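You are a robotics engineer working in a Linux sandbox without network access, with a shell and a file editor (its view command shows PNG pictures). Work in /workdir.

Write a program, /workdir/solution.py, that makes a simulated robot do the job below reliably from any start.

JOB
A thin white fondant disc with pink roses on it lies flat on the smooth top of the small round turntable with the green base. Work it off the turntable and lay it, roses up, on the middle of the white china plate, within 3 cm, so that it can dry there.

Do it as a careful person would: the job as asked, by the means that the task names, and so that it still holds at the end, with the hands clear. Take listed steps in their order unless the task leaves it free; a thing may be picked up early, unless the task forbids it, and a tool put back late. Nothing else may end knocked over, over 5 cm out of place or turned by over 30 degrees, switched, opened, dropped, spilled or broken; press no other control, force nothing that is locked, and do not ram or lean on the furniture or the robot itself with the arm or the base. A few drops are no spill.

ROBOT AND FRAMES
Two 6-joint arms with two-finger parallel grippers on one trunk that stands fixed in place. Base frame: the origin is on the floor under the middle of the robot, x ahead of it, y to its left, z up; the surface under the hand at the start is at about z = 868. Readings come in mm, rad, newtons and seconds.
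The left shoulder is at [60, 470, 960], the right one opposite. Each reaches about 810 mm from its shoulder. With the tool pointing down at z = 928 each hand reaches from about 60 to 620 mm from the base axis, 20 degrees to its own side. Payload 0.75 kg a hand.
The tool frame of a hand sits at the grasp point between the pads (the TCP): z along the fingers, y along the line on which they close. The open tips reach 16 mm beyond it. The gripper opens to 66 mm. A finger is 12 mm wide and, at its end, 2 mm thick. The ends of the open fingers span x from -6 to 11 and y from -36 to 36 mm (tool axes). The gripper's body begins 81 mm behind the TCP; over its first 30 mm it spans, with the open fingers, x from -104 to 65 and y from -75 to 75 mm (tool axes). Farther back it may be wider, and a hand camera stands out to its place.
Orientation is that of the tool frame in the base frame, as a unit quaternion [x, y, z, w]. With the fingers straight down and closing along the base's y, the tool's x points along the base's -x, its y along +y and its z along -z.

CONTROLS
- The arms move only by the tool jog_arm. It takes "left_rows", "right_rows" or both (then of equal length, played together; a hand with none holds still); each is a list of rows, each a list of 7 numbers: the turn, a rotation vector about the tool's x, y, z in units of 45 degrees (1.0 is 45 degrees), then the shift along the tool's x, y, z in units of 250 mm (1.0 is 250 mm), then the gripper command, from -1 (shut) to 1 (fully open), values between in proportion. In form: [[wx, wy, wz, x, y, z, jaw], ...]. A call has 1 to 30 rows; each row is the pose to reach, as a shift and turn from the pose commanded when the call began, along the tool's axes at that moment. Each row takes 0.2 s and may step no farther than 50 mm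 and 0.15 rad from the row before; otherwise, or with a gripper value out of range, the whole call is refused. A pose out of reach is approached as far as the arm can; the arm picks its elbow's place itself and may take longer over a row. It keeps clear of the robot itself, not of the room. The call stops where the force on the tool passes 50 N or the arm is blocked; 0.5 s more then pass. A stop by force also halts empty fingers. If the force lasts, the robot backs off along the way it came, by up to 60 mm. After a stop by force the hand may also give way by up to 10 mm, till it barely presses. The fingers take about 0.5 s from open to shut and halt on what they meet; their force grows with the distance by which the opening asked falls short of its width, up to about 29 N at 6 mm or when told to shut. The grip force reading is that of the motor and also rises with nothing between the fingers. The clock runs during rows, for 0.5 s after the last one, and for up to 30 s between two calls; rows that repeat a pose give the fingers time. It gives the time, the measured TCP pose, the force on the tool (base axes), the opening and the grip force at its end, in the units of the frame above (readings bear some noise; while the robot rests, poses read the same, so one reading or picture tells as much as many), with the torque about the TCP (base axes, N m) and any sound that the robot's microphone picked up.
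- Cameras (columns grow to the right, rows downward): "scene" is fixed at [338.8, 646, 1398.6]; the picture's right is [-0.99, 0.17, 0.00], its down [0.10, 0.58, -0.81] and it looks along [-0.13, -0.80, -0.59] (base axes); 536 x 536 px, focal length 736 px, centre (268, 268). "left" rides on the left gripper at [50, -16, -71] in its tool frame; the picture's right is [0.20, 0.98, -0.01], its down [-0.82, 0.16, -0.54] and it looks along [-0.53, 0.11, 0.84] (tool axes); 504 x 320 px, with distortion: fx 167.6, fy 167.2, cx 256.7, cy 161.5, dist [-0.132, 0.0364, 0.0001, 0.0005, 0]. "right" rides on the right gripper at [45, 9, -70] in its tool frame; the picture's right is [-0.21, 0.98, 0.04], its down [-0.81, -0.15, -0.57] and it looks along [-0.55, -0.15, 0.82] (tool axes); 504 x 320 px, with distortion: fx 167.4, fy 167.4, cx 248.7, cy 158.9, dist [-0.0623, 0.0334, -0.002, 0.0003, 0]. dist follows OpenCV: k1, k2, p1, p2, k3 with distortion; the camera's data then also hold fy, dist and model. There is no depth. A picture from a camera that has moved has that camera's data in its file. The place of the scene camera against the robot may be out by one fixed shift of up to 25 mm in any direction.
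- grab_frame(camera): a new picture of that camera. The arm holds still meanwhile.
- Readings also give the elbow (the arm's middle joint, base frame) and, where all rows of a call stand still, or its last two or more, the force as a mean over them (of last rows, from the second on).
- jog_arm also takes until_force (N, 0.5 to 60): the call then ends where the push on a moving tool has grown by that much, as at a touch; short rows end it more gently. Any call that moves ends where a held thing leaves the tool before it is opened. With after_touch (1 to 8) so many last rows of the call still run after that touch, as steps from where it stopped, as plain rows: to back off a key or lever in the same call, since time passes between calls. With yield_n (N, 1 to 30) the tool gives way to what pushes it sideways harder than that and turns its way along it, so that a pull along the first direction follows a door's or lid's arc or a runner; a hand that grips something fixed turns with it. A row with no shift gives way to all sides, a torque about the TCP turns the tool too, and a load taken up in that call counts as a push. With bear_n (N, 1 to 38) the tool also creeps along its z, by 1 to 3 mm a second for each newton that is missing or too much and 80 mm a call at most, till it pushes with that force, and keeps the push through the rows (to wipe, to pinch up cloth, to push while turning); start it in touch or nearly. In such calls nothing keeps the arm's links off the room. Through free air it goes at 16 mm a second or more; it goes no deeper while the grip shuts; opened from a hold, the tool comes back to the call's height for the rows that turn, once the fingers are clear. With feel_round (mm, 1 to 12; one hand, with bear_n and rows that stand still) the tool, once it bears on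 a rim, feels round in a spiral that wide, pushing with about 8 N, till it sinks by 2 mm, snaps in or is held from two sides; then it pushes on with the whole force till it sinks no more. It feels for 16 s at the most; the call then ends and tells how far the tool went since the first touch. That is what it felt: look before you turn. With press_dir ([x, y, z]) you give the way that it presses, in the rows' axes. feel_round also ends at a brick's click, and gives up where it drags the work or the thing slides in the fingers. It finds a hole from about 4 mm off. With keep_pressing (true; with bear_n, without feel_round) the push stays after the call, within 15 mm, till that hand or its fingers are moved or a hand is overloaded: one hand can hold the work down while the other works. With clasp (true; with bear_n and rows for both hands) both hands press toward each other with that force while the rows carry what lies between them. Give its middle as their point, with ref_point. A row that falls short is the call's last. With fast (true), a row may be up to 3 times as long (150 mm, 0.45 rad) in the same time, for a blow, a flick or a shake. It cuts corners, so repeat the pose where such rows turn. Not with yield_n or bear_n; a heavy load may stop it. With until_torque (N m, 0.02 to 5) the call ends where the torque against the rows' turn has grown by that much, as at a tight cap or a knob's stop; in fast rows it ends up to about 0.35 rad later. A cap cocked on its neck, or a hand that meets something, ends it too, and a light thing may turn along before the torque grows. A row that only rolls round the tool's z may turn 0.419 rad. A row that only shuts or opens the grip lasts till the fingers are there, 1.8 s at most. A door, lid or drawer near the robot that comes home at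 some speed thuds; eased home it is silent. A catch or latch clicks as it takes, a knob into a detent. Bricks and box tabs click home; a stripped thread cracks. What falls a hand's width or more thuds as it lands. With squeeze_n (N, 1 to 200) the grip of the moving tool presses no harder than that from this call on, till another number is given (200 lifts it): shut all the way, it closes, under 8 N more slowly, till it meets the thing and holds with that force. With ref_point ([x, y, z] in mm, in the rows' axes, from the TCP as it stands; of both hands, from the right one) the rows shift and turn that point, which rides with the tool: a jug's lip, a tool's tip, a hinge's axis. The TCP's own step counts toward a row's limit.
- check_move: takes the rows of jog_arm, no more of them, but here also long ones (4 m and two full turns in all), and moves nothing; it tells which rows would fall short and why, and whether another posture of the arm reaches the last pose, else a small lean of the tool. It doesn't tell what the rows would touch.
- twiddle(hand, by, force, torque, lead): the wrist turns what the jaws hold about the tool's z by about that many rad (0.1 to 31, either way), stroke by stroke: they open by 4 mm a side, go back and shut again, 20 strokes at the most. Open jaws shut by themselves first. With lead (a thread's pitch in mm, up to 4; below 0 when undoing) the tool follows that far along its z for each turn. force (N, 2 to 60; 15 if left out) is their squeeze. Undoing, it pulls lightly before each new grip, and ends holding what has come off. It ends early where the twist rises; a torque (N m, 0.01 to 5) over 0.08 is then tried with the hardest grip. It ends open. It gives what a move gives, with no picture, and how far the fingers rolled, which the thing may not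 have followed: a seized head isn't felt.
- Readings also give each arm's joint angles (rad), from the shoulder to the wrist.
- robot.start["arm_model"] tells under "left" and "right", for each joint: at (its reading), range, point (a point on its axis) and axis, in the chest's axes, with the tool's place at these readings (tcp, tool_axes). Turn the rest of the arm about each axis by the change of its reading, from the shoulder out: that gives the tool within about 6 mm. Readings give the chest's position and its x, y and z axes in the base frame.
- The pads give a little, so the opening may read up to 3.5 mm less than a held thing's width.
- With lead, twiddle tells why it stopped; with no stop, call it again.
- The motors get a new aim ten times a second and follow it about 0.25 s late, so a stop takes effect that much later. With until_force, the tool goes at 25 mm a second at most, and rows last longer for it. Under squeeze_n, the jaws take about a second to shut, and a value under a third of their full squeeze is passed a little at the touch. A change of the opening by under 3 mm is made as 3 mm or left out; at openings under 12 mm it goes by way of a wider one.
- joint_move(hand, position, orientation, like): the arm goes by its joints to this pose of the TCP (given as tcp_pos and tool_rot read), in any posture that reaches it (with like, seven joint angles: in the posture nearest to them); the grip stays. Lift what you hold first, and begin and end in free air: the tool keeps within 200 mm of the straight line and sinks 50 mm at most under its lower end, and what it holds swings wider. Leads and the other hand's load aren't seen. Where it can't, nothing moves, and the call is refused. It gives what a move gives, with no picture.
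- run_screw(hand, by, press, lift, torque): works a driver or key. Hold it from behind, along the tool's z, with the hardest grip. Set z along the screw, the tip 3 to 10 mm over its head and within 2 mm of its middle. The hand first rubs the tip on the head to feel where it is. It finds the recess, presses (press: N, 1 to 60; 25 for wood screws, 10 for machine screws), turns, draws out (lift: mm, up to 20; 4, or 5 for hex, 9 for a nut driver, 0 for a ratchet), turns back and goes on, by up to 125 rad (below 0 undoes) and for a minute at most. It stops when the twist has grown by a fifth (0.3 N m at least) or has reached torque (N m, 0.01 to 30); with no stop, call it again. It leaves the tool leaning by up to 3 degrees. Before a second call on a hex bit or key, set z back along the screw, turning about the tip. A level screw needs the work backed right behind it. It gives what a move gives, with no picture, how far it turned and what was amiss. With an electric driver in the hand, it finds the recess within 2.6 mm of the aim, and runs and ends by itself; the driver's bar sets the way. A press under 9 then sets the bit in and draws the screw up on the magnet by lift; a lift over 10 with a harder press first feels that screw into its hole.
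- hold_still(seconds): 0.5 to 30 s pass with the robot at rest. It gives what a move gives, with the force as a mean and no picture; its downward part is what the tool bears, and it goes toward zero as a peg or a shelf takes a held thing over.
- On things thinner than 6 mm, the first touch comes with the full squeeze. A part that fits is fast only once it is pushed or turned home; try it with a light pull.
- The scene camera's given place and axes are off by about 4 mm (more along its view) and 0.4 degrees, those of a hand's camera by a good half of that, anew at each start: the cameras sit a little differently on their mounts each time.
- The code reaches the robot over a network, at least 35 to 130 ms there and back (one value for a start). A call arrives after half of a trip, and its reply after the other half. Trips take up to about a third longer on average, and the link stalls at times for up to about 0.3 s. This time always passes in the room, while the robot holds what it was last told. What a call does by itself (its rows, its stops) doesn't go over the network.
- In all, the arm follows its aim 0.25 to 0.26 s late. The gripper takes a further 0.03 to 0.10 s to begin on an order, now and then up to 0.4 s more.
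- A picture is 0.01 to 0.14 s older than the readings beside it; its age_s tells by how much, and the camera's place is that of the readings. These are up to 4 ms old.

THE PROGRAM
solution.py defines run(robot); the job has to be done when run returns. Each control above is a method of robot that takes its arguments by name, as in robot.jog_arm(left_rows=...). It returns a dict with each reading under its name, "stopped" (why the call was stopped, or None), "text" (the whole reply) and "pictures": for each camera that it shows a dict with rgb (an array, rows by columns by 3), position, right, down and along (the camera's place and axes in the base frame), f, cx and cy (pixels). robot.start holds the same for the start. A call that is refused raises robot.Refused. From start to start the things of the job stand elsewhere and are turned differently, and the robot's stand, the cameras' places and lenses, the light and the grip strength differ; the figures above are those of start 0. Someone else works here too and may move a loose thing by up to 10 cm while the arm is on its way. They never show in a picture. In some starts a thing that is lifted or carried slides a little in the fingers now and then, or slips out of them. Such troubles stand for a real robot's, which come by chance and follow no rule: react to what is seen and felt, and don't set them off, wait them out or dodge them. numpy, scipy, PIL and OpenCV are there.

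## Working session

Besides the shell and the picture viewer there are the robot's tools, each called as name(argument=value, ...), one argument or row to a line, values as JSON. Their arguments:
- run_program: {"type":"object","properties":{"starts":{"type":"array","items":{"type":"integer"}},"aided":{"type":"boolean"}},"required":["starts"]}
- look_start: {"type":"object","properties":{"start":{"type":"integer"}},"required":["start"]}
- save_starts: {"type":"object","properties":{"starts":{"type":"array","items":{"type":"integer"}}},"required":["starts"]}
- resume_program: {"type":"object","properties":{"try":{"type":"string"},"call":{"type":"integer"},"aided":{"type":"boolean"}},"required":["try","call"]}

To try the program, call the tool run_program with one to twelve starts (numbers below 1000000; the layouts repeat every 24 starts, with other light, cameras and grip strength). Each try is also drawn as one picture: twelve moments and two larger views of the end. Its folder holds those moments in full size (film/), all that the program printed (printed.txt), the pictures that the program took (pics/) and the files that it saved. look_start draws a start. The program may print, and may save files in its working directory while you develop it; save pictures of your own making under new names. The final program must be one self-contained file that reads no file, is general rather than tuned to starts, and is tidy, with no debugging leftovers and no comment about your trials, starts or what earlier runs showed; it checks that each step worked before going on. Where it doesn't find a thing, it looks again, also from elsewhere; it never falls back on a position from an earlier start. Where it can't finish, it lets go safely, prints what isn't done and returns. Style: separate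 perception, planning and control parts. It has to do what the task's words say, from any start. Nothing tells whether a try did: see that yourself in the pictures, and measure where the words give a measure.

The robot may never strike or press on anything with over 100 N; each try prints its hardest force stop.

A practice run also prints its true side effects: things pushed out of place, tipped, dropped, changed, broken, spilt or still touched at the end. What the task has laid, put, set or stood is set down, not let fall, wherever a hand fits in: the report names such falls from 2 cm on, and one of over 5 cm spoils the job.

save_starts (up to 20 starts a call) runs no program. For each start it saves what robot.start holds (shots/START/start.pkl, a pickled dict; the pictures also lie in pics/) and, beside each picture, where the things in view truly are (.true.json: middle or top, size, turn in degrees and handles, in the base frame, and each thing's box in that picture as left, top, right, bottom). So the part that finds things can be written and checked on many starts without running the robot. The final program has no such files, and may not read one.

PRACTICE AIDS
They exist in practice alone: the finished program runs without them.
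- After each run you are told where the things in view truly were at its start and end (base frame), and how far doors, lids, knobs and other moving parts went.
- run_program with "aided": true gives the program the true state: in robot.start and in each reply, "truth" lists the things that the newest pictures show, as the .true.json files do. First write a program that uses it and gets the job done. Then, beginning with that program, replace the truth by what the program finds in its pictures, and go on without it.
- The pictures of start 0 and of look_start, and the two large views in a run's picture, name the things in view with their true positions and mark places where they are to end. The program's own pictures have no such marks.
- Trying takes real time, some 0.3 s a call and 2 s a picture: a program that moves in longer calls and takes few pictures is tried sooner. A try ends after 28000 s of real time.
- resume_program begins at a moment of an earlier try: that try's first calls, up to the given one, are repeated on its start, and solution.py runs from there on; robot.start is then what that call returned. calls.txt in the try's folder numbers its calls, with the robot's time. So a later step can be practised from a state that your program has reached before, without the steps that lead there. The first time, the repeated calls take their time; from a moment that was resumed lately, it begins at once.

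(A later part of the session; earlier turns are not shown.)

```bash
cd /workdir && cat src/00_head.py src/10_perc.py
```

```text
"""Move a fondant disc from an icing turntable to the middle of a china plate.

The fingertips rake the disc until it stands out over the turntable's rim. The hand
then takes it by its faces, carries it low to the plate and lets it down far edge first.
A disc that slips onto the table is taken in the same way from the table's front edge.

Parts: geometry, perception (marks and rims in pictures), estimation (one fit of
the things' places and of the cameras' errors), planning (kinematics and hand
poses), control (slack-compensated arm moves) and the job's steps.
Units: mm, rad, N; places are in the base frame unless said otherwise.
"""
import contextlib
import itertools
from collections import namedtuple

import cv2
import numpy as np
from scipy import ndimage
from scipy.spatial.transform import Rotation

# ---------------------------------------------------------------------------
# What the things and the hand look like
# ---------------------------------------------------------------------------

# Middles of the painted roses and of their leaves, in disc radii, seen from above.
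ROSES = np.array([[-0.127, 0.633], [0.361, 0.230], [-0.365, -0.103],
                  [0.383, -0.434], [-0.216, -0.635]])
LEAVES = np.array([[-0.335, 0.503], [0.165, 0.383], [-0.222, -0.303],
                   [0.508, -0.213], [0.035, -0.639]])
MARKS = np.vstack([ROSES, LEAVES])
ROSE_RADIUS = 0.165

DISC_RADIUS = 33.0                 # about; each size is measured anew
DISC_THICKNESS = 4.4
TOP_WALL = 8.0                     # thickness of the turntable's top
TOP_RINGS = (0.308, 0.564, 0.82)   # its guide rings, in its radii
PLATE_WALL = 2.0                   # thickness of the plate's rim
PLATE_BELOW_TOP = 29.0             # the plate's rim under the turntable's top
PLATE_DEPTH = 13.0                 # its floor under its rim
PLATE_SLOPE = (0.74, 0.93)         # where it rises from the floor to the rim, in its radii
PLATE_FOOT = 0.5                   # a touch within this share of its radius does not tip it
PLATE_HEIGHT = 20.0                # its rim over the table
TABLE_RADIUS = 1e5                 # the table's straight front edge is taken as an arc
RIM_NOISE = {"top": 0.8, "plate": 1.5}   # pixels

TIPS = np.array([3.9, 0.0, 16.0])  # the point between the fingertips, in the tool's frame
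TIP_HALF_WIDTH = 4.8
# A finger's outline as its hand's camera sees it, from its tip's middle with y outward.
FINGER_EDGES = np.array([[[8.8, 10.8, -20], [4.7, 2.4, 0]], [[4.7, 0, 0], [-4.7, 0, 0]],
                         [[-4.7, 0, 0], [-11.9, 1.9, -20]]])
FULL_GAP = 66.0
DECK_FRONT, DECK_TOP = 170.0, 833.0   # the deck on which the arms stand

UP = np.array([0.0, 0.0, 1.0])


# ---------------------------------------------------------------------------
# Geometry
# ---------------------------------------------------------------------------

Pose = namedtuple("Pose", "place axes")   # of a hand: the point between its fingertips


def turn(vector):
    """Rotation matrix of a rotation vector."""
    x, y, z = vector
    angle = np.sqrt(x * x + y * y + z * z)
    if angle < 1e-12:
        return np.eye(3)
    k = np.array([[0, -z, y], [z, 0, -x], [-y, x, 0]]) / angle
    return np.eye(3) + np.sin(angle) * k + (1 - np.cos(angle)) * (k @ k)


def turn_vector(matrix):
    return Rotation.from_matrix(matrix).as_rotvec()


def along(heading):
    """Level unit vector of a heading."""
    return np.array([np.cos(heading), np.sin(heading), 0.0])


def heading_of(vector):
    return float(np.arctan2(vector[1], vector[0]))


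def wrapped(angle):
    return (angle + np.pi) % (2 * np.pi) - np.pi


def length(vectors):
    return np.linalg.norm(vectors, axis=-1)


def unit(vectors):
    return vectors / np.maximum(length(vectors), 1e-9)[..., None]


def level(vector):
    return np.array([vector[0], vector[1], 0.0])


def circle(centre, radius, angles):
    return centre + radius * np.stack([np.cos(angles), np.sin(angles), 0 * angles], -1)


def between(start, end, share):
    """The pose at that share of the straight way from one pose to another."""
    return Pose(start.place + share * (end.place - start.place),
                turn(share * turn_vector(end.axes @ start.axes.T)) @ start.axes)


def separation(start, end):
    """The distance and the angle between two poses."""
    return length(end.place - start.place), length(turn_vector(end.axes @ start.axes.T))


def fingertips(pose, gap):
    """The four corners of the fingers' ends."""
    corners = itertools.product((-TIP_HALF_WIDTH, TIP_HALF_WIDTH), (-gap / 2 - 1, gap / 2 + 1), [0])
    return pose.place + np.array(list(corners)) @ pose.axes.T


class Linkage:
    """The kinematics of one arm, from the model that the robot gives."""

    def __init__(self, start, side):
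        model, chest = start["arm_model"][side], np.array(start["chest position"], float)
        self.joints = np.flatnonzero(length(np.array(model["axis"])) > 0.5)
        self.zero = np.array(model["at"])[self.joints]
        self.lowest, self.highest = np.array(model["range"])[self.joints].T
        self.points = np.array(model["point"])[self.joints] + chest
        self.hinges = unit(np.array(model["axis"])[self.joints])
        self.shoulder = self.points[1]
        axes = Rotation.from_matrix(np.transpose(model["tool_axes"])).as_matrix()
        self.hand = Pose(model["tcp"] + chest + axes @ TIPS, axes)

    def forward(self, angles):
        """The hand's pose, and a point and the axis of each joint."""
        axes, shift, points, hinges = np.eye(3), np.zeros(3), [], []
        for point, hinge, angle in zip(self.points, self.hinges, angles - self.zero):
            points.append(axes @ point + shift)
            hinges.append(axes @ hinge)
            axes = axes @ turn(hinge * angle)
            shift = points[-1] - axes @ point
        pose = Pose(axes @ self.hand.place + shift, axes @ self.hand.axes)
        return pose, np.array(points), np.array(hinges)

    def pose(self, angles):
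        return self.forward(angles)[0]

    def spans(self, pose):
        """Whether the outstretched arm is long enough for the pose."""
        shoulder, elbow, wrist = self.points[[1, 2, 4]]
        needed = pose.place + pose.axes @ self.hand.axes.T @ (wrist - self.hand.place) - shoulder
        return length(needed) < length(elbow - shoulder) + length(wrist - elbow)

    def loads(self, angles):
        """The moments of the arm's weight about its joints; 1 at a shoulder half stretched."""
        _, points, hinges = self.forward(angles)
        order = np.arange(len(points))
        return sum(weight * (order < joint) * np.cross(points[joint] - points, hinges)[:, 2]
                   for joint, weight in ((2, 0.002), (4, 0.0016)))

    def angles_for(self, pose, near):
        """The joint angles next to near that give the pose, or None."""
        angles, lever = near, 200.0
        for _ in range(25):
            now, points, hinges = self.forward(angles)
            miss = np.r_[pose.place - now.place, lever * turn_vector(pose.axes @ now.axes.T)]
            if length(miss) < 0.03:
                return angles
            slopes = np.vstack([np.cross(hinges, now.place - points).T, lever * hinges.T])
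            step = np.linalg.solve(slopes.T @ slopes + 9 * np.eye(len(angles)), slopes.T @ miss)
            angles = np.clip(angles + step * min(1, 0.4 / np.abs(step).max()),
                             self.lowest, self.highest)
        return None


# ---------------------------------------------------------------------------
# Perception
# ---------------------------------------------------------------------------

Marks = namedtuple("Marks", "numbers pixels noise")
NO_MARKS = Marks(np.zeros(0, int), np.zeros((0, 2)), 1.0)


class Picture:
    """A picture, its lens, and the best known place and axes of its camera."""

    def __init__(self, data):
        self.rgb = np.asarray(data["rgb"], np.float32)
        self.place = np.array(data["position"], float)
        self.axes = Rotation.from_matrix(
            np.column_stack([data["right"], data["down"], data["along"]])).as_matrix()
        self.focal = np.array([data["f"], data.get("fy") or data["f"]], float)
        self.middle = np.array([data["cx"], data["cy"]], float)
        dist = data.get("dist")
        self.dist = np.zeros(5) if dist is None else np.array(dist, float)
        self.size = np.array(self.rgb.shape[1::-1])

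    def lens(self, points):
        """Pixels of points given in the camera's axes."""
        depth = np.maximum(points[..., 2], 0.2 * length(points))
        x, y = points[..., 0] / depth, points[..., 1] / depth
        k1, k2, p1, p2, k3 = self.dist
        r2 = x * x + y * y
        gain = 1 + r2 * (k1 + r2 * (k2 + r2 * k3))
        return np.stack([x * gain + 2 * p1 * x * y + p2 * (r2 + 2 * x * x),
                         y * gain + p1 * (r2 + 2 * y * y) + 2 * p2 * x * y],
                        -1) * self.focal + self.middle

    def project(self, points):
        return self.lens((points - self.place) @ self.axes)

    def shows(self, points, margin=1.0):
        """Which points lie within the picture's frame."""
        seen = (points - self.place) @ self.axes
        pixels = self.lens(seen)
        inside = np.all((pixels >= margin) & (pixels <= self.size - 1 - margin), -1)
        return inside & (seen[..., 2] > 0.48 * length(seen))

    def rays(self, pixels):
        matrix = np.array([[self.focal[0], 0, self.middle[0]],
                           [0, self.focal[1], self.middle[1]], [0, 0, 1]])
        flat = cv2.undistortPointsIter(np.array(pixels, float).reshape(-1, 1, 2), matrix,
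                                       self.dist, None, None, (3, 40, 1e-6)).reshape(-1, 2)
        return unit(np.column_stack([flat, np.ones(len(flat))])) @ self.axes.T

    def on_level(self, pixels, height):
        """Where the rays through pixels meet the level plane at that height."""
        rays = self.rays(pixels)
        return self.place + rays * ((height - self.place[2]) / np.minimum(rays[:, 2:], -1e-3))

    def sample(self, pixels, image=None):
        pixels = np.asarray(pixels, np.float32)
        return cv2.remap(self.rgb if image is None else image, pixels[..., 0], pixels[..., 1],
                         cv2.INTER_LINEAR, borderMode=cv2.BORDER_REPLICATE)


def pinkness(rgb):
    """Red over green, against the picture's colour cast: roses high, leaves below zero."""
    ratio = np.log((rgb[..., 0] + 25) / (rgb[..., 1] + 25))
    light = rgb.mean(-1)
    return ratio - np.median(ratio[light >= np.percentile(light, 75)])


def pink_blobs(picture, height, radii):
    """Middles of the roundish pink patches on white, as they would lie at that height.

    Only patches whose radius would be within radii count; the pinkest come first.
    """
    pink = cv2.GaussianBlur(pinkness(picture.rgb), (0, 0), 0.6)
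    ring = circle(np.zeros(3), 1.0, np.linspace(0, 2 * np.pi, 12, endpoint=False))
    blobs = []
    for threshold in (0.3, 0.16, 0.08):
        outlines, _ = cv2.findContours((pink > threshold).astype(np.uint8),
                                       cv2.RETR_LIST, cv2.CHAIN_APPROX_NONE)
        for outline in outlines:
            if not 4 <= len(outline) <= 400 or cv2.contourArea(outline, True) > 0:
                continue
            corners = outline[:, 0, None] + 0.5 * np.array([[1, 0], [-1, 0], [0, 1], [0, -1]])
            hull = cv2.convexHull(corners.reshape(-1, 2).astype(np.float32))[:, 0]
            moments = cv2.moments(picture.on_level(hull, height)[:, :2].astype(np.float32))
            area = moments["m00"]
            radius = np.sqrt(area / np.pi)
            if (not radii[0] < radius < radii[1]
                    or (moments["mu20"] + moments["mu02"]) * 2 * np.pi > 1.5 * area ** 2):
                continue
            middle = np.array([moments["m10"] / area, moments["m01"] / area, height])
            if any(length(middle - other) < reach for _, other, reach in blobs):
                continue
            pixels = picture.project(middle + radius * np.array([0.5 * ring, 1.6 * ring]))
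            inner, outer = np.median(picture.sample(pixels, pink), 1)
            inner_green, outer_green = np.median(picture.sample(pixels)[..., 1], 1)
            if inner - outer > 0.08 and outer_green > max(1.08 * inner_green, 35):
                blobs.append((inner - outer, middle, radius))
    blobs.sort(key=lambda blob: -blob[0])
    return np.reshape([middle for _, middle, _ in blobs[:25]], (-1, 3))


def disc_axes(radius, yaw):
    """The two axes, a radius long, of a level disc's painted face."""
    return radius * np.array([along(yaw), along(yaw + np.pi / 2)])


def find_disc(picture, height, radii, expected=None):
    """Search the picture for the roses of a level disc whose face is at that height.

    Returns (middle, radius, yaw) of the best match with a radius within radii, or None.
    A match that agrees with expected, (middle, yaw), needs less to show for itself.
    """
    blobs = pink_blobs(picture, height, ROSE_RADIUS * np.array([0.45 * radii[0], 2 * radii[1]]))
    spots = blobs[:, 0] + 1j * blobs[:, 1]
    roses = ROSES[:, 0] + 1j * ROSES[:, 1]
    matches = set()
    for a, b in itertools.combinations(range(len(spots)), 2):
        if abs(spots[a] - spots[b]) > 1.4 * radii[1]:
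            continue
        for i, j in itertools.permutations(range(len(roses)), 2):
            factor = (spots[a] - spots[b]) / (roses[i] - roses[j])
            if radii[0] <= abs(factor) <= radii[1]:
                misses = np.abs((spots[a] + factor * (roses - roses[i]))[:, None] - spots)
                hit = np.flatnonzero(misses.min(1) < 0.17 * abs(factor))
                matches.add((tuple(hit), tuple(misses.argmin(1)[hit])))
    best, best_score = None, 3.3
    for hit, partners in sorted(matches, key=lambda match: (-len(match[0]), match[1]))[:60]:
        factor, middle = np.polyfit(roses[list(hit)], spots[list(partners)], 1)
        middle = np.array([middle.real, middle.imag, height])
        score = pattern_score(picture, middle, disc_axes(abs(factor), np.angle(factor)))
        score = min(score, len(hit) + 0.6)
        if expected and abs(wrapped(np.angle(factor) - expected[1])) < 0.35:
            score += 1.6 if length(middle - expected[0]) < 15 else 0.8
        if score > best_score:
            best, best_score = (middle, abs(factor), np.angle(factor)), score
    return best


class Face:
    """The disc's painted face as a picture shows it, drawn flat, with its white as 1."""

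    def __init__(self, picture, middle, axes, cells):
        steps = np.linspace(-1, 1, cells)
        self.grid = np.stack(np.meshgrid(steps, steps), -1)
        points = middle + self.grid @ axes
        self.to_mark = length(self.grid[None] - MARKS[:, None, None])
        self.shown = picture.shows(points)
        leafless = (self.to_mark[5:].min(0) > 0.17) & (length(self.grid) < 0.92)
        self.blank = leafless & (self.to_mark[:5].min(0) > 1.4 * ROSE_RADIUS)
        rgb = picture.sample(picture.project(points))
        whites = rgb[self.blank & self.shown]
        if len(whites) < 10:
            whites = np.full((1, 3), 255.0)
        light = whites.mean(1)
        self.white = np.median(whites[light >= 0.7 * np.percentile(light, 90)], 0) + 1
        rgb = (rgb / self.white).astype(np.float32)
        dark = rgb.max(-1) < np.where(self.blank, 0.5, 0.35)
        self.hidden = ~self.shown | (dark & leafless & (rgb[..., 0] - rgb[..., 1] < 0.1))
        self.clear = ~ndimage.binary_dilation(self.hidden, iterations=cells // 13)
        weight = (self.blank & self.clear).astype(np.float32)
        shade = ((cv2.GaussianBlur(rgb * weight[..., None], (0, 0), cells / 14) + 0.01)
                 / (cv2.GaussianBlur(weight, (0, 0), cells / 14)[..., None] + 0.01))
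        self.rgb = rgb / shade
        self.pink = self.rgb[..., 0] - self.rgb[..., 1]
        self.green = 1 - self.rgb[..., ::2].mean(-1) - 3 * np.maximum(self.pink - 0.1, 0)


def pattern_score(picture, middle, axes):
    """About how many roses with their leaves show where a disc so placed would have them."""
    face = Face(picture, middle, axes, 40)
    blank = face.clear & face.blank
    if blank.sum() < 60 or face.white.mean() < 35:
        return 0.0
    least_pink = 0.012 + 4 * np.abs(face.pink[blank]).mean()
    least_green = 0.03 + 4 * np.abs(face.green[blank]).mean()
    score = -6 * least_pink
    for rose, leaf in zip(face.to_mark[:5] < ROSE_RADIUS, face.to_mark[5:] < 0.09):
        if face.clear[rose].mean() < 0.5 or face.rgb[rose][:, 0].mean() < 0.4:
            continue
        score += 0.6 * np.clip(face.pink[rose & face.clear].mean() / least_pink - 1, -2, 1)
        if face.clear[leaf].all():
            score += 0.5 * np.clip(face.green[leaf].max() / least_green - 1, -1, 1)
    return score


def measure_marks(picture, middle, axes):
    """The roses and leaves that show whole, near where a rough match of the disc has them.

    If they are too few, the roses of that match stand in for them.
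    """
    face = Face(picture, middle, axes, 130)
    numbers, places = [], []
    for number, distance in enumerate(face.to_mark):
        is_rose = number < len(ROSES)
        reach, area = (0.28, np.pi * ROSE_RADIUS ** 2) if is_rose else (0.18, 0.015)
        outline = picture.project(middle + (MARKS[number] + [[0, 0], [0.1, 0], [0, 0.1]]) @ axes)
        sharpness = np.linalg.svd(outline[1:] - outline[0], compute_uv=False)[1]
        strength = face.pink if is_rose else face.green
        peak = np.percentile(strength[distance < 0.6 * reach], 80 if is_rose else 90)
        if peak < (0.08 if is_rose else 0.25) or sharpness < (0.6 if is_rose else 2.5):
            continue
        labels, count = ndimage.label((strength > 0.45 * peak) & (distance < reach))
        patch = labels == 1 + np.argmax(np.bincount(labels.ravel(), minlength=count + 1)[1:])
        if face.hidden[ndimage.binary_dilation(patch, iterations=3)].any():
            continue
        moments = cv2.moments(cv2.convexHull(face.grid[patch].astype(np.float32)))
        if not 0.35 * area < moments["m00"] < 2.0 * area:
            continue
        numbers.append(number)
        places.append([moments["m10"] / moments["m00"], moments["m01"] / moments["m00"]])
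    if len(numbers) < 3:
        return Marks(np.arange(len(ROSES)), picture.project(middle + ROSES @ axes), 1.5)
    return Marks(np.array(numbers), picture.project(middle + np.array(places) @ axes), 0.5)


def measure_rim(picture, centre, radius, angles, window, darkest, line=False):
    """Look across a circle's image, within window pixels, for a step in colour or a dark line.

    Places with anything darker than that share of the white are left out.
    Returns the angles at which one shows, its pixels there, and the outward normals.
    """
    points = circle(centre, radius, angles)
    shown = picture.shows(points, margin=window + 3)
    angles, pixels = angles[shown], picture.project(points[shown])
    if not len(angles):
        return angles, pixels, pixels
    tangents = unit(picture.project(circle(centre, radius, angles + 0.01)) - pixels)
    normals = np.column_stack([-tangents[:, 1], tangents[:, 0]])
    offsets = np.arange(-window - 3, window + 3.01, 0.25)
    profiles = picture.sample(pixels[:, None] + offsets[:, None] * normals[:, None])
    light = profiles.mean(-1)
    white = np.percentile(light[:, :8].mean(1), 80) + 1
    if line:
        relief = light - light.mean(1, keepdims=True)
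        response = ndimage.gaussian_filter1d(relief, 4, axis=1, order=2) * 16
        floor = 0.006 * white
    else:
        response = length(ndimage.gaussian_filter1d(profiles, 3, axis=1, order=1)) * 4 / np.sqrt(3)
        floor = 0.02 * white
    response = response[:, 12:-12]
    best = response.argmax(1)
    good = ((response.max(1) > floor) & (best > 0) & (best < response.shape[1] - 1)
            & (light.min(1) > darkest * white) & (light[:, :8].mean(1) > 0.6 * white))
    found = pixels + offsets[12 + best][:, None] * normals
    return angles[good], found[good], normals[good]


def find_round(picture, near, within, radii, wall=0.0, avoid=None):
    """Search for a plain, light, round thing with its rim at the height of near.

    Its middle lies within that distance of near, and off the circle avoid, (middle, radius).
    wall is the height of a rim whose lower edge is the outline on the camera's side.
    Returns (middle, radius) or None.
    """
    cell = 2.5
    half = int((within + radii[1] + 20) / cell)
    steps = cell * np.arange(-half, half + 1)
    points = near + np.stack([*np.meshgrid(steps, steps), np.zeros((len(steps),) * 2)], -1)
    shown = picture.shows(points, margin=2)
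    flat = np.log(cv2.GaussianBlur(picture.sample(picture.project(points)), (0, 0), 0.9) + 10)
    light = flat.mean(-1)
    if shown.sum() < 100:
        return None
    lit = shown & (light > np.percentile(light[shown], 90) - 0.9)
    slopes = np.stack(np.gradient(flat, axis=(1, 0)), -1) * shown[..., None, None]
    steepness = np.sqrt((slopes ** 2).sum(-1).mean(-1))
    plain = (lit & (steepness < 0.012)).astype(np.float32)
    angles = np.linspace(0, 2 * np.pi, 48, endpoint=False)
    edges = []
    for angle in angles[:24]:
        across = np.sqrt(((slopes @ along(angle)[:2]) ** 2).mean(-1))
        edges.append((across / (across + 0.02) * (across / (steepness + 1e-9)) ** 8)
                     .astype(np.float32))
    span = int(within / cell)
    middles = points[half - span:half + span + 1, half - span:half + span + 1]
    to_camera = level(picture.place - near) / (picture.place[2] - near[2])

    def shifted(image, offset):
        column, row = np.clip(half + np.rint(offset[:2] / cell).astype(int), span, 2 * half - span)
        return image[row - span:row + span + 1, column - span:column + span + 1]

    sizes = np.arange(radii[0], radii[1] + 1e-6, 2.0)
    rim, inside = np.zeros((2, len(sizes), *middles.shape[:2]), np.float32)
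    for size, radius in enumerate(sizes):
        for k, way in enumerate(circle(np.zeros(3), 1.0, angles)):
            rim[size] += shifted(edges[k % 24], way * (radius + wall * max(0, way @ to_camera)))
            inside[size] += shifted(plain, way * radius * (0.2, 0.44, 0.69)[k % 3])
    score = rim / len(angles) * np.minimum(1, 0.15 + inside / len(angles))
    score[:, length(middles - near) > within] = 0
    if avoid is not None:
        score[length((middles - avoid[0])[..., :2]) < 0.85 * (avoid[1] + sizes[:, None, None])] = 0
    if score.max() < 0.25:
        return None
    rough = middles[np.unravel_index(score.argmax(), score.shape)[1:]]
    rim[:, length(middles - rough) > 8] = 0
    size, row, column = np.unravel_index(rim.argmax(), rim.shape)
    return middles[row, column], sizes[size]


def find_brink(picture, near):
    """Search for the table's front edge, from a point near on the table toward the robot.

    It is the first long line with something darker beyond it.
    Returns a point of it and the level unit vector into the table, or None.
    """
    backs, sides, slants = np.arange(300.0), np.arange(-200, 201, 5), np.arange(-0.3, 0.3, 0.005)
    points = near - backs[:, None, None] * along(0) + sides[:, None] * along(np.pi / 2)
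    blue = np.log(picture.sample(picture.project(points))[..., 2] + 30)
    fall = -ndimage.gaussian_filter1d(blue, 1.5, axis=0, order=1) * picture.shows(points, margin=4)
    edge = fall / (np.abs(fall) + 0.04)
    rows = np.rint(backs[:, None, None] + slants[:, None] * sides).astype(int)
    score = edge[np.clip(rows, 0, len(backs) - 1), np.arange(len(sides))].mean(-1)
    if score.max() < 0.3:
        return None
    first = np.argmax(score.max(1) > max(0.25, 0.5 * score.max()))
    back, slant = np.unravel_index(score[:first + 12].argmax(), score.shape)
    return near - backs[back] * along(0), along(np.arctan(slants[slant]))


def measure_finger(picture, edges):
    """Find a dark finger's outline near where its edges, pairs of points, are expected.

    Returns which of the points along them show, their pixels, and the edges' normals there.
    """
    pixels = picture.project(edges)
    ways = unit(pixels[:, -1] - pixels[:, 0])
    normals = np.repeat(np.column_stack([-ways[:, 1], ways[:, 0]]), edges.shape[1], 0)
    pixels = pixels.reshape(-1, 2)
    normals *= np.sign(((pixels - pixels.mean(0)) * normals).sum(1, keepdims=True))
    light = picture.rgb.mean(-1)
    shifts = np.array(list(itertools.product(np.arange(-16, 17), repeat=2)))
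    outside, inside = (picture.sample(pixels + shifts[:, None] + side * normals, light)
                       for side in (1.5, -1.5))
    contrast = np.minimum((outside - inside) / (outside + inside + 10), 0.3)
    pixels = pixels + shifts[contrast.sum(1).argmax()]
    offsets = np.arange(-5, 5.01, 0.125)
    profiles = picture.sample(pixels[:, None] + offsets[:, None] * normals[:, None], light)
    found = offsets[ndimage.gaussian_filter1d(profiles, 5, axis=1, order=1).argmax(1)]
    good = (np.abs(found) < 2.5) & (profiles[:, -12] > 1.4 * profiles[:, 12:40].min(1) + 5)
    return good, (pixels + found[:, None] * normals)[good], normals[good]
```

```bash
cd /workdir && cat src/20_est.py src/30_plan.py
```

```text
# ---------------------------------------------------------------------------
# Estimation
# ---------------------------------------------------------------------------

RESTS = "top", "plate", "table"
WELL_SEEN = 24   # so many points of a rim are no chance match

Rim = namedtuple("Rim", "thing share angles pixels normals")   # share: of the thing's radius
# aimed() gives the picture as the belief places it; the rest tells how its rims are sought
View = namedtuple("View", "aimed windows darkest")


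class Belief:
    """A Gaussian over named groups of numbers, kept by an iterated Kalman filter."""

    def __init__(self, **groups):
        self.slices, means, spreads = {}, [], []
        for name, (mean, spread) in groups.items():
            self.slices[name] = slice(len(means), len(means) + len(spread))
            means.extend(np.broadcast_to(mean, len(spread)))
            spreads.extend(spread)
        self.mean = np.array(means, float)
        self.cov = np.diag(np.square(spreads, dtype=float))

    def __getitem__(self, name):
        return self.mean[self.slices[name]]

    def save(self):
        return self.mean.copy(), self.cov.copy()

    def restore(self, saved):
        self.mean, self.cov = saved[0].copy(), saved[1].copy()

    def loosen(self, name, spread):
        part = self.slices[name]
        self.cov[part, part] += np.diag(np.square(np.broadcast_to(spread, len(self[name]))))

    def forget(self, name, spread):
        part = self.slices[name]
        self.mean[part], self.cov[part], self.cov[:, part] = 0, 0, 0
        self.loosen(name, spread)

    def supposing(self, **changes):
        """As save(), with each named group shifted and loosened by its (shift, spread)."""
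        present = self.save()
        for name, (shift, spread) in changes.items():
            self[name][:] += shift
            self.loosen(name, spread)
        supposed = self.save()
        self.restore(present)
        return supposed

    def fit(self, misses, prior=None, outlier=2.0):
        """Make misses(), given in standard deviations, small; returns how unlikely that was.

        prior is the belief as saved before this evidence; the present one if left out.
        """
        prior_mean, prior_cov = prior or self.save()
        firmness = np.linalg.inv(prior_cov)
        for _ in range(2):
            start, slopes = misses(), []
            for index in range(len(self.mean)):
                self.mean[index] += 1e-5
                slopes.append((misses() - start) / 1e-5)
                self.mean[index] -= 1e-5
            slopes, weights = np.array(slopes), np.ones(len(start))
            for _ in range(6):
                total = firmness + (slopes * weights) @ slopes.T
                step = np.linalg.solve(total, firmness @ (prior_mean - self.mean)
                                       - slopes @ (weights * start))
                weights = 1 / (1 + ((start + step @ slopes) / outlier) ** 2)
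            self.mean += step
        self.cov = np.linalg.inv(total)
        return (self.mean - prior_mean) @ firmness @ (self.mean - prior_mean)


def first_sight(picture, height):
    """The disc, the turntable's top and the plate as one picture shows them, or None.

    height is a first guess at the disc's; the disc's usual size then gives its distance.
    """
    disc = find_disc(picture, height, DISC_RADIUS * np.array([0.6, 1.5]))
    if disc is None:
        return None
    face = picture.place + (disc[0] - picture.place) * DISC_RADIUS / disc[1]
    top = find_round(picture, face - DISC_THICKNESS * UP, 75,
                     DISC_RADIUS * np.array([1.9, 2.9]), TOP_WALL)
    if top is None:
        return None
    plate = find_round(picture, top[0] - PLATE_BELOW_TOP * UP, 480,
                       DISC_RADIUS * np.array([2.6, 3.4]), PLATE_WALL, avoid=top)
    return plate and ((face, disc[2]), top, plate)


class Survey:
    """Where the things and the working hand truly are, as all pictures so far tell it.

    The disc rests on the turntable's "top", on the "plate" or on the "table".
    """

    ARM_ERRORS = dict(joints=[0.02] * 3 + [0.035] * 3, shift=[30] * 3, twist=[0.015] * 3,
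                      mount=[2.4] * 3)

    def __init__(self, sight):
        (face, yaw), top, plate = sight
        self.rest, self.held = "top", False
        self.linkage = self.angles = None
        self.hand_placed = self.scene_placed = False
        self.support = {}         # how many points of each thing's rims the last picture bore out
        self.seen_seat = np.inf   # the seat in the last picture that showed the disc and its rest
        self.brink = None         # the table's front edge; sought once the disc lies on the table
        self.belief = Belief(
            top=([*top[0], top[1]], [80, 80, 80, 10]),
            plate=([*plate[0], plate[1]], [80, 80, 80, 10]),
            disc=([face[0], face[1], DISC_THICKNESS, yaw], [80, 80, 0.3, 0.2]),
            disc_radius=(DISC_RADIUS, [2.5]), plate_height=(PLATE_HEIGHT, [2.5]),
            scene_shift=(0, [12, 12, 12]), scene_twist=(0, [0.005] * 3),
            **{name: (0, spread) for name, spread in self.ARM_ERRORS.items()})
        self.belief.fit(lambda: np.array([(self.top[2] - self.plate[2] - PLATE_BELOW_TOP) / 5]))

    def use_arm(self, linkage, angles):
        """Make that arm's hand, of whose errors nothing is known yet, the working hand."""
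        self.linkage, self.angles, self.hand_placed = linkage, angles, False
        for name, spread in self.ARM_ERRORS.items():
            self.belief.forget(name, spread)
        read = linkage.pose(angles).place
        self.belief.fit(lambda: (self.pose(angles).place - read) / 6)

    top = property(lambda self: self.belief["top"][:3].copy())
    top_radius = property(lambda self: self.belief["top"][3])
    plate = property(lambda self: self.belief["plate"][:3].copy())
    plate_radius = property(lambda self: self.belief["plate"][3])
    disc_radius = property(lambda self: self.belief["disc_radius"][0])
    disc_yaw = property(lambda self: self.belief["disc"][3])

    @property
    def disc(self):
        """The middle of the disc's painted face."""
        return self.belief["disc"][:3] + self.height(self.rest) * UP

    @property
    def seat(self):
        """The disc's offset from the middle of its rest."""
        return level(self.disc - self.rim(self.rest)[0])

    @property
    def sure_of_seat(self):
        if self.rest == "table":
            return self.brink is not None
        return length(self.seat - self.seen_seat) < 4

    @property
    def overhang(self):
        return length(self.seat) + self.disc_radius - self.rim(self.rest)[1]

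    def rim(self, rest):
        """The middle and the radius of that rest's rim."""
        if rest != "table":
            return self.belief[rest][:3].copy(), self.belief[rest][3]
        middle = self.brink[0] + TABLE_RADIUS * self.brink[1] if self.brink else self.plate
        return level(middle) + self.height(rest) * UP, TABLE_RADIUS

    def height(self, rest):
        if rest == "top":
            return self.top[2]
        return self.plate[2] - (PLATE_DEPTH if rest == "plate" else self.belief["plate_height"][0])

    def hover(self, points):
        """The least height of the points over what the disc rests on."""
        ground = self.height(self.rest)
        if self.rest == "plate":
            outward = length((points - self.plate)[:, :2]) / self.plate_radius
            ground += np.interp(outward, PLATE_SLOPE, [0, PLATE_DEPTH])
        return (points[:, 2] - ground).min()

    def rest_under(self, point):
        if length(level(point - self.top)) < self.top_radius:
            return "top"
        return "plate" if length(level(point - self.plate)) < self.plate_radius else "table"

    def pose(self, angles):
        """The hand's true pose at these joint readings."""
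        pose = self.linkage.pose(angles + self.belief["joints"])
        return Pose(pose.place + self.belief["shift"], pose.axes @ turn(self.belief["twist"]))

    def angles_for(self, pose, near):
        """The joint readings next to near at which the hand truly has the pose, or None."""
        angles = self.linkage.angles_for(self._of_linkage(pose), near + self.belief["joints"])
        return None if angles is None else angles - self.belief["joints"]

    def spans(self, pose):
        return self.linkage.spans(self._of_linkage(pose))

    def _of_linkage(self, pose):
        return Pose(pose.place - self.belief["shift"], pose.axes @ turn(-self.belief["twist"]))

    def note_touch(self, angles, gap):
        """The fingertips stand on what the disc rests on."""
        self.belief.fit(lambda: np.array([self.hover(fingertips(self.pose(angles), gap)) / 0.2]),
                        outlier=np.inf)

    def note_stir(self, shift=(0, 0)):
        """The fingers may have stirred the disc and its rest, and should have slid it that far."""
        self.belief["disc"][:2] += shift[:2]
        self.belief.loosen("disc", [10, 10, self.rest == "plate", 0.3])
        if self.rest != "table":
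            self.belief.loosen(self.rest, [1, 1, 0, 0])

    def see_fingers(self, picture, angles, gap):
        """Learn from the fingers' outlines in a hand's picture where its camera sits."""
        read = self.linkage.pose(angles)
        shares = np.linspace(0.2, 0.8, 6)[:, None]
        outline = FINGER_EDGES[:, :1] + shares * np.diff(FINGER_EDGES, axis=1) + [0, gap / 2, 0]

        def placed(points):
            return read.place + (points - self.belief["mount"]) @ read.axes.T

        fingers = [(edges.reshape(-1, 3), *measure_finger(picture, placed(edges)))
                   for edges in (outline, outline * [1, -1, 1])]
        self.belief.fit(lambda: np.concatenate(
            [((picture.project(placed(points[shown])) - pixels) * normals).sum(1) / 0.6
             for points, shown, pixels, normals in fingers]), outlier=1.0)

    def see_from_scene(self, picture):
        """Take in a picture of the scene camera; returns the names of the things that it shows."""
        place, axes = picture.place, picture.axes

        def aimed():
            picture.place = place + self.belief["scene_shift"]
            picture.axes = turn(self.belief["scene_twist"]) @ axes
            return picture

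        view = View(aimed, (4, 2), 0.03)
        for name, wall in (("top", TOP_WALL), ("plate", PLATE_WALL)):
            self.belief.loosen(name, [0.3, 0.3, 0, 0])
            thing = self.belief[name]
            found = find_round(aimed(), thing[:3], 130, (thing[3], thing[3]), wall)
            if found is not None and length(found[0] - thing[:3]) > 5:
                self._choose(view, NO_MARKS, self.belief.save(),
                             self._displaced(name, found[0] - thing[:3]))
        seen = self._see(view, *self._find_disc(aimed()), dict(scene_shift=(0, 5)))
        self.scene_placed = self.scene_placed or max(self.support.values()) >= WELL_SEEN
        return seen

    def _displaced(self, name, offset):
        """The belief if that thing has moved with its load; at first, if the camera is off."""
        if not self.scene_placed:
            return self.belief.supposing(scene_shift=(-offset, 25))
        change = [*offset, 0], [20, 20, 0, 0]
        moved = (name, "disc") if name == self.rest and not self.held else (name,)
        return self.belief.supposing(**dict.fromkeys(moved, change))

    def see_from_hand(self, picture, angles):
        """Take in a picture of the hand's camera; returns the names of the things that it shows."""
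        read = self.linkage.pose(angles)
        place, axes = read.axes.T @ (picture.place - read.place), read.axes.T @ picture.axes

        def aimed():
            hand = self.pose(angles)
            picture.place = hand.place + hand.axes @ (place + self.belief["mount"])
            picture.axes = hand.axes @ axes
            return picture

        distance, angle = separation(self.linkage.pose(self.angles), read)
        self.belief.loosen("shift", 0.7 + 0.008 * distance + 4 * angle)
        self.belief.loosen("twist", 0.003 + 0.00002 * distance + 0.01 * angle)
        self.angles = angles
        if self.hand_placed:
            rest, match = self._find_disc(aimed())
        else:
            rest, match = self.rest, find_disc(aimed(), self.disc[2],
                                               self.disc_radius * np.array([0.6, 1.7]))
            self.hand_placed = match is not None
        view = View(aimed, (8, 4, 2), 0.2)
        return self._see(view, rest, match, dict(shift=(0, 15), twist=(0, 0.03)))

    def _find_disc(self, picture):
        """What the disc rests on and its match in the picture, or twice None."""
        rests = sorted(RESTS, key=lambda name: name != self.rest)
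        for rest in [] if self.held else rests:
            match = find_disc(picture, self.height(rest) + DISC_THICKNESS,
                              self.disc_radius * np.array([0.82, 1.2]),
                              expected=(self.disc, self.disc_yaw))
            if match and self.rest_under(match[0]) == rest:
                return rest, match
        return None, None

    def _see(self, view, rest, match, camera_off):
        """Fit a picture; returns the names of the things that it shows.

        A disc far from its place has been moved, unless the rims tell that the camera is off.
        """
        marks = NO_MARKS
        if match:
            middle, radius, yaw = match
            marks = measure_marks(view.aimed(), middle, disc_axes(radius, yaw))
            change = [*level(middle - self.disc), wrapped(yaw - self.disc_yaw)]
            moved = self.belief.supposing(disc=(change, [30, 30, 3 * (rest == "plate"), 0.5]))
            if rest != self.rest or abs(change[3]) > 0.5:
                self.rest = rest
                self.belief.restore(moved)
            elif self._surprise(view, marks) > 25:
                self._choose(view, marks, moved, self.belief.supposing(**camera_off))
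        rims = self._fit(view, marks)
        self.support = {name: sum(len(rim.angles) for rim in rims if rim.thing == name)
                        for name in ("top", "plate")}
        if match and self.support.get(self.rest, 0) >= WELL_SEEN / 2:
            self.seen_seat = self.seat
        seen = {name for name, count in self.support.items() if count}
        if self.rest == "table" and not self.held and (match or seen):
            behind = level(self.disc) + 30 * along(0) + self.height("table") * UP
            self.brink = find_brink(view.aimed(), behind) or self.brink
        return seen | {"disc"} if match else seen

    def _surprise(self, view, marks):
        before = self.belief.save()
        surprise = self.belief.fit(lambda: self._misses(view.aimed(), marks, []), outlier=np.inf)
        self.belief.restore(before)
        return surprise

    def _choose(self, view, marks, usual, unusual):
        """Adopt the usual belief, unless clearly more points of the rims bear out the other."""
< truncated lines 323-387 >
...33.0, "plate": 22.0}   # needed beside their rims by fingers on the table
OVERHANG = 0.62          # wanted of the disc over the rim of its rest, in its radii
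BITE = 14.0              # how far the fingers reach over the disc's faces
SLIDE_ON = 4.0           # how far it slides ahead as it comes off the lower finger
TAKE_GAP, LOOSE_GAP = 34.0, 46.0
TAKE_PITCHES = (27, 0), (34, 0.7), (41, 2.6)    # degrees under the level, and the cost of each
LEAVE_PITCHES = (52, 0), (45, 0.7), (38, 2.6)
LAND_PITCH, LEAVE_ROLL = np.radians([38, 78])
DOUBTFUL = 5.5           # a way with this cost may prove to be out of reach
TOO_AWKWARD = 16.0       # a way with this cost is not taken

# flip: 1 with the tool's y up, -1 with it down; bend: the side to which the wrist is bent
Grasp = namedtuple("Grasp", "heading pitch flip bend")


def rake_gap(survey):
    """The gap of two fingertips that keep the disc between them, as its rest leaves room."""
    return survey.disc_radius * {"top": 0.9, "plate": 1.6, "table": 0.6}[survey.rest]


def raking_axes(facing, lean):
    """Fingers down with level tips; the camera's side faces that heading, and leans there."""
    x = along(facing)
    return np.column_stack([x, np.cross(-UP, x), -UP]) @ turn([0, -lean, 0])


def hovering(survey, spot, axes, height):
    """The pose over a spot with the raking fingertips that high over what the disc rests on."""
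    lack = height - survey.hover(fingertips(Pose(spot, axes), rake_gap(survey)))
    return Pose(spot + lack * UP, axes)


def rake_distance(survey):
    """From the raking fingertips to the middle of the disc that they push."""
    return np.sqrt(survey.disc_radius ** 2 - (rake_gap(survey) / 2) ** 2) + TIP_HALF_WIDTH + 0.5


def sloping(heading, pitch):
    return np.cos(pitch) * along(heading) - np.sin(pitch) * UP


def side_pose(grasp, gap, lower_tip, roll=0.0):
    """One finger over the other, both pitched down, with the lower one's tip at that point.

    roll turns the upper finger aside round the lower one, and the camera down.
    """
    z = sloping(grasp.heading, grasp.pitch)
    y = sloping(grasp.heading, grasp.pitch - grasp.flip * np.pi / 2)
    axes = np.column_stack([np.cross(y, z), y, z]) @ turn([0, 0, -grasp.flip * roll])
    return Pose(lower_tip + grasp.flip * gap / 2 * axes[:, 1], axes)


def holding_pose(survey, grasp, far_edge):
    """The pose in which the held disc's far edge is at that point."""
    free = (2 * survey.disc_radius - BITE) * sloping(grasp.heading, grasp.pitch)
    return side_pose(grasp, DISC_THICKNESS, far_edge - free)


def taking_poses(survey, grasp, middle):
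    """The poses for taking a disc with that middle from the rim of its rest, in their order."""
    ahead = along(grasp.heading)
    middle = level(middle) + survey.height(survey.rest) * UP
    lift = 20 + max(survey.plate[2] - middle[2], 0)
    near_edge, far_edge = middle - survey.disc_radius * ahead, middle + survey.disc_radius * ahead
    under = near_edge + BITE * sloping(grasp.heading, grasp.pitch) - 7 * UP

    def open_at(back, up):
        return side_pose(grasp, TAKE_GAP, under - back * ahead + up * UP)

    return dict(high=open_at(15, 95), above=open_at(26, 45), before=open_at(26, 6),
                under=open_at(0, 0),
                tilted=holding_pose(survey, grasp, far_edge + 2 * UP),
                lifted=holding_pose(survey, grasp, far_edge + lift * UP))


def laying_poses(survey, grasp, rest):
    """The poses for laying the held disc on the middle of that rest, in their order.

    The disc's far edge lands first. Its near edge then sinks with the lower finger, which rolls
    until the disc slides off its pad.
    """
    ahead = along(grasp.heading)
    middle = level(survey.rim(rest)[0]) + survey.height(rest) * UP - SLIDE_ON * ahead
    near_edge, far_edge = middle - survey.disc_radius * ahead, middle + survey.disc_radius * ahead
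    carried = survey.height("top") + 20 - middle[2]
    landing = grasp._replace(pitch=LAND_PITCH)

    def loose(on, up, roll):
        return side_pose(grasp, LOOSE_GAP, near_edge + on * ahead + up * UP, roll)

    return dict(high=holding_pose(survey, landing, far_edge + carried * UP),
                above=holding_pose(survey, landing, far_edge + 18 * UP),
                landed=holding_pose(survey, landing, far_edge + 2 * UP),
                steep=loose(6, 9, 0), rolling=loose(5, 9, LEAVE_ROLL / 2),
                rolled=loose(2, 8, LEAVE_ROLL), out=loose(-12, 10, LEAVE_ROLL),
                away=loose(-25, 75, LEAVE_ROLL))


def hand_outline(pose):
    """Points on the outside of the hand and wrist, without the fingertips."""
    boxes = [((-10, 10), (-55, 55), [-58]), ((-32, 14), (-75, 75), (-81, -103)),
             ((-104, 65), (-25, 25), (-84, -134)), ((-35, 35), (-35, 35), (-164, -234))]
    points = np.array([point for box in boxes for point in itertools.product(*box)], float)
    return pose.place + (points - TIPS) @ pose.axes.T


def clearance(survey, pose):
    """The hand's least distance from turntable, plate, table, deck and its arm's foot."""
    points = hand_outline(pose)
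    x, z = points[:, 0], points[:, 2]
    drums = [*map(survey.rim, RESTS), (survey.linkage.shoulder + 150 * UP, 90)]
    return np.min([np.maximum(x - DECK_FRONT, z - DECK_TOP)]
                  + [np.maximum(length((points - lid)[:, :2]) - radius, z - lid[2])
                     for lid, radius in drums])


def plan_swing(survey, pose, angles):
    """The joint angles for a pose with the wrist bent over to its other side.

    None unless the arm has room to go there by its joints.
    """
    for roll, twist in itertools.product((0, -1.6, 1.6), (0, -2, 2)):
        end = survey.angles_for(pose, np.r_[angles[:3], roll, -0.8 * np.sign(angles[4]), twist])
        if end is not None and end[4] * angles[4] < 0:
            room = min(min(clearance(survey, passed), survey.hover(fingertips(passed, FULL_GAP)))
                       for passed in map(survey.pose, np.linspace(angles, end, 10)[1:]))
            return end if room > 25 else None
    return None


def awkwardness(survey, poses, angles, bend=1):
    """How near the arm comes to its limits or to things on its way through the poses.

    Returns that and the joint angles at the end; infinity and None if there is no such way.
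    """
    poses, worst = list(poses), 0.0
    if not all(map(survey.spans, poses)):
        return np.inf, None
    if bend * angles[4] < 0:
        angles, worst = plan_swing(survey, poses[0], angles), 1.5
        if angles is None:
            return np.inf, None
    linkage, start = survey.linkage, survey.pose(angles)
    for end in poses:
        distance, angle = separation(start, end)
        for share in np.linspace(0, 1, 2 + int(max(distance / 60, angle / 0.25)))[1:]:
            pose = between(start, end, share)
            angles = survey.angles_for(pose, angles)
            if angles is None:
                return np.inf, None
            room = np.minimum(angles - linkage.lowest, linkage.highest - angles)
            lacks = np.r_[1 - room / [0.2, 0.2, 0.8, 0.2, 0.2, 0.2], 1 - bend * angles[4] / 0.4,
                          1.5 - clearance(survey, pose) / 16]
            worst = max(worst, 10 * np.square(np.maximum(lacks, 0)).sum())
            if worst > TOO_AWKWARD:
                return np.inf, None
        start = end
    return worst, angles


def cheapest(options, further_cost):
    """The (cost, option) with the least sum of its own and its further cost, or (inf, None)."""
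    best = np.inf, None
    for cost, option in sorted(options, key=lambda pair: pair[0]):
        if cost >= best[0]:
            break
        cost += further_cost(option)
        if cost < best[0]:
            best = cost, option
    return best


def rim_spot(survey, heading):
    """Where the disc's middle should be for a hand that comes with that heading."""
    if survey.rest == "table":
        lack = OVERHANG * survey.disc_radius - survey.overhang
        return survey.disc + along(heading) * lack / (along(heading) @ unit(survey.seat))
    return survey.top - along(heading) * (survey.top_radius - (1 - OVERHANG) * survey.disc_radius)


def mistrust(grasp, tried):
    """The cost of a grasp whose like has been tried more than once already."""
    alike = sum(other.flip == grasp.flip and other.pitch == grasp.pitch
                and abs(other.heading - grasp.heading) < 0.35 for other in tried)
    return 1.5 * max(alike - 1, 0)


def plan_laying(survey, grasp, rest, angles, tried=()):
    """The cost and the grasp, turned if need be, with which to lay the disc on that rest."""
    options = [((change / 1.5) ** 2 + ((grasp.heading + change) / 1.2) ** 2 + cost,
                grasp._replace(heading=grasp.heading + change, pitch=np.radians(pitch)))
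               for change in np.radians(np.arange(-75, 76, 15)) for pitch, cost in LEAVE_PITCHES]
    return cheapest(options, lambda option: mistrust(option, tried) + awkwardness(
        survey, laying_poses(survey, option, rest).values(), angles, grasp.bend)[0])


def plan_grasp(survey, angles, raked, tried=()):
    """The cost and the grasp for the disc as it lies (raked) or as it can be made to lie."""
    offset, inward = length(survey.seat), heading_of(-survey.seat)
    headings = [(3 * (change / 0.3) ** 2, inward + change) for change in np.linspace(-0.3, 0.3, 7)]
    if not raked and survey.rest == "table":
        headings = [(cost, heading) for cost, heading in headings
                    if plan_raking(survey, rim_spot(survey, heading), angles) is not None]
    elif not raked:
        headings = [((heading / 0.6) ** 2 + offset / 40 * abs(np.sin(heading - inward)), heading)
                    for heading in np.radians(np.arange(-70, 71, 7))]

    def effort(grasp):
        middle = survey.disc if raked else rim_spot(survey, grasp.heading)
        poses = taking_poses(survey, grasp, middle)
        cost, lifted = awkwardness(survey, poses.values(), angles, grasp.bend)
        laying = np.inf if lifted is None else plan_laying(survey, grasp, "plate", lifted)[0]
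        return cost + laying + mistrust(grasp, tried) if laying < DOUBTFUL else np.inf

    return cheapest([(cost + pitch_cost, Grasp(heading, np.radians(pitch), flip, bend))
                     for cost, heading in headings for pitch, pitch_cost in TAKE_PITCHES
                     for bend in (1, -1) for flip in (-1, 1)], effort)


def free_spin(survey, goal):
    """How far a free turntable would turn while the disc is raked straight to the goal."""
    seats = np.linspace(survey.seat, level(goal - survey.top), 20)
    levers = length(seats[1:]) ** 2 + survey.disc_radius ** 2 / 2
    return abs((np.cross(seats[:-1], seats[1:])[:, 2] / levers).sum())


def has_room(survey, start, end):
    """Whether raking fingers pass the turntable and the plate on that way over the table."""
    spots = np.linspace(start, end, 10)
    return all(length((spots - survey.rim(name)[0])[:, :2]).min() > survey.rim(name)[1] + room
               for name, room in RAKE_ROOM.items())


def plan_raking(survey, goal, angles):
    """The hand's axes for raking the disc to the goal, or None."""
    way = heading_of(goal - survey.disc)
    behind = -along(way) * (survey.disc_radius + RUN_UP)
    if survey.rest == "table" and not has_room(survey, survey.disc + behind, goal):
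        return None
    options = [(((lean - 0.2) / 0.25) ** 2 + 2 * (side < 0),
                raking_axes(way + np.pi * (side < 0), side * lean))
               for side in (1, -1) for lean in np.radians([3, 12, 20, 28, 36, 44])]

    def effort(axes):
        poses = [hovering(survey, spot + behind, axes, height)
                 for spot, height in ((survey.disc, 40), (survey.disc, 0), (goal, 0))]
        return awkwardness(survey, poses, angles)[0]

    return cheapest(options, effort)[1]


def plan_stroke(survey, goal, way, most):
    """The disc's next shift toward the goal, about along way; None if it has come far enough."""
    rest = level(goal - survey.disc)
    ahead = rest @ way
    aside = rest - ahead * way
    if survey.rest != "plate":
        outward = unit(survey.seat) @ way
        if outward > 0.3:
            ahead = min(ahead, (OVERHANG * survey.disc_radius - survey.overhang) / outward)
    if ahead < 1.5:
        return None
    ahead = min(most, ahead if ahead < 9 else ahead - 4)
    return ahead * way + min(length(aside), 0.2 * ahead) * unit(aside)


def idle_pose(linkage):
    """A pose higher than the one in which the hand started, and near its shoulder."""
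    outward = level(linkage.hand.place - linkage.shoulder)
    height = max(linkage.hand.place[2] + 20, linkage.shoulder[2] + 190)
    place = level(linkage.shoulder) + min(260, length(outward)) * unit(outward) + height * UP
    return Pose(place, linkage.hand.axes)


def overview_poses(linkage):
    """High poses across an arm's side of the workplace, with its camera looking ahead and down."""
    x, y, z = linkage.shoulder[0] + 250, linkage.shoulder[1], idle_pose(linkage).place[2]
    return [Pose(np.array([x, share * y, z]), raking_axes(np.pi, lean))
            for share, lean in ((0.15, 0.3), (0.15, 0.6), (0.6, 0.5), (1.05, 0.5))]


def plan_view(survey, spot, distance, angles, facing=np.pi):
    """A pose that far over a spot from which the hand's camera sees it well, or None."""
    options = []
    for swing, lean in itertools.product(np.radians([0, -30, 30]), np.radians([12, 24, 36, 48])):
        axes = raking_axes(facing + swing, lean)
        options.append((swing ** 2 + 3 * lean ** 2, Pose(spot - axes @ [20, 0, distance], axes)))
    return cheapest(options, lambda pose: awkwardness(survey, [pose], angles)[0])[1]


def plan_feeling(survey, axes, near, angles):
    """A spot next to near where the raking fingertips can stand beside the disc, or None.

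    One in line with the disc is preferred, since neither finger hides it there.
    """
    if survey.rest == "table":
        return near
    middle, radius = survey.rim(survey.rest)
    if survey.rest == "plate":
        radius *= PLATE_FOOT
    steps = np.arange(-radius, radius, 2.0)
    spots = middle + np.array(list(itertools.product(steps, steps, [0])))
    corners = (spots[:, None] + fingertips(Pose(np.zeros(3), axes), rake_gap(survey)))[..., :2]
    margin = np.minimum(radius - 4 - length(corners - middle[:2]),
                        length(corners - survey.disc[:2]) - survey.disc_radius).min(1)
    detour = length((spots - near)[:, :2]) + 0.6 * np.abs((spots - survey.disc) @ axes[:, 1])
    order = np.argsort(detour - 30 * np.minimum(margin, 7))
    spots = spots[order][margin[order] >= min(3, margin.max())]
    while len(spots):
        poses = [hovering(survey, spots[0], axes, height) for height in (24, -8)]
        if awkwardness(survey, poses, angles)[0] < DOUBTFUL:
            return spots[0]
        spots = spots[length(spots - spots[0]) > 8]
    return None
```

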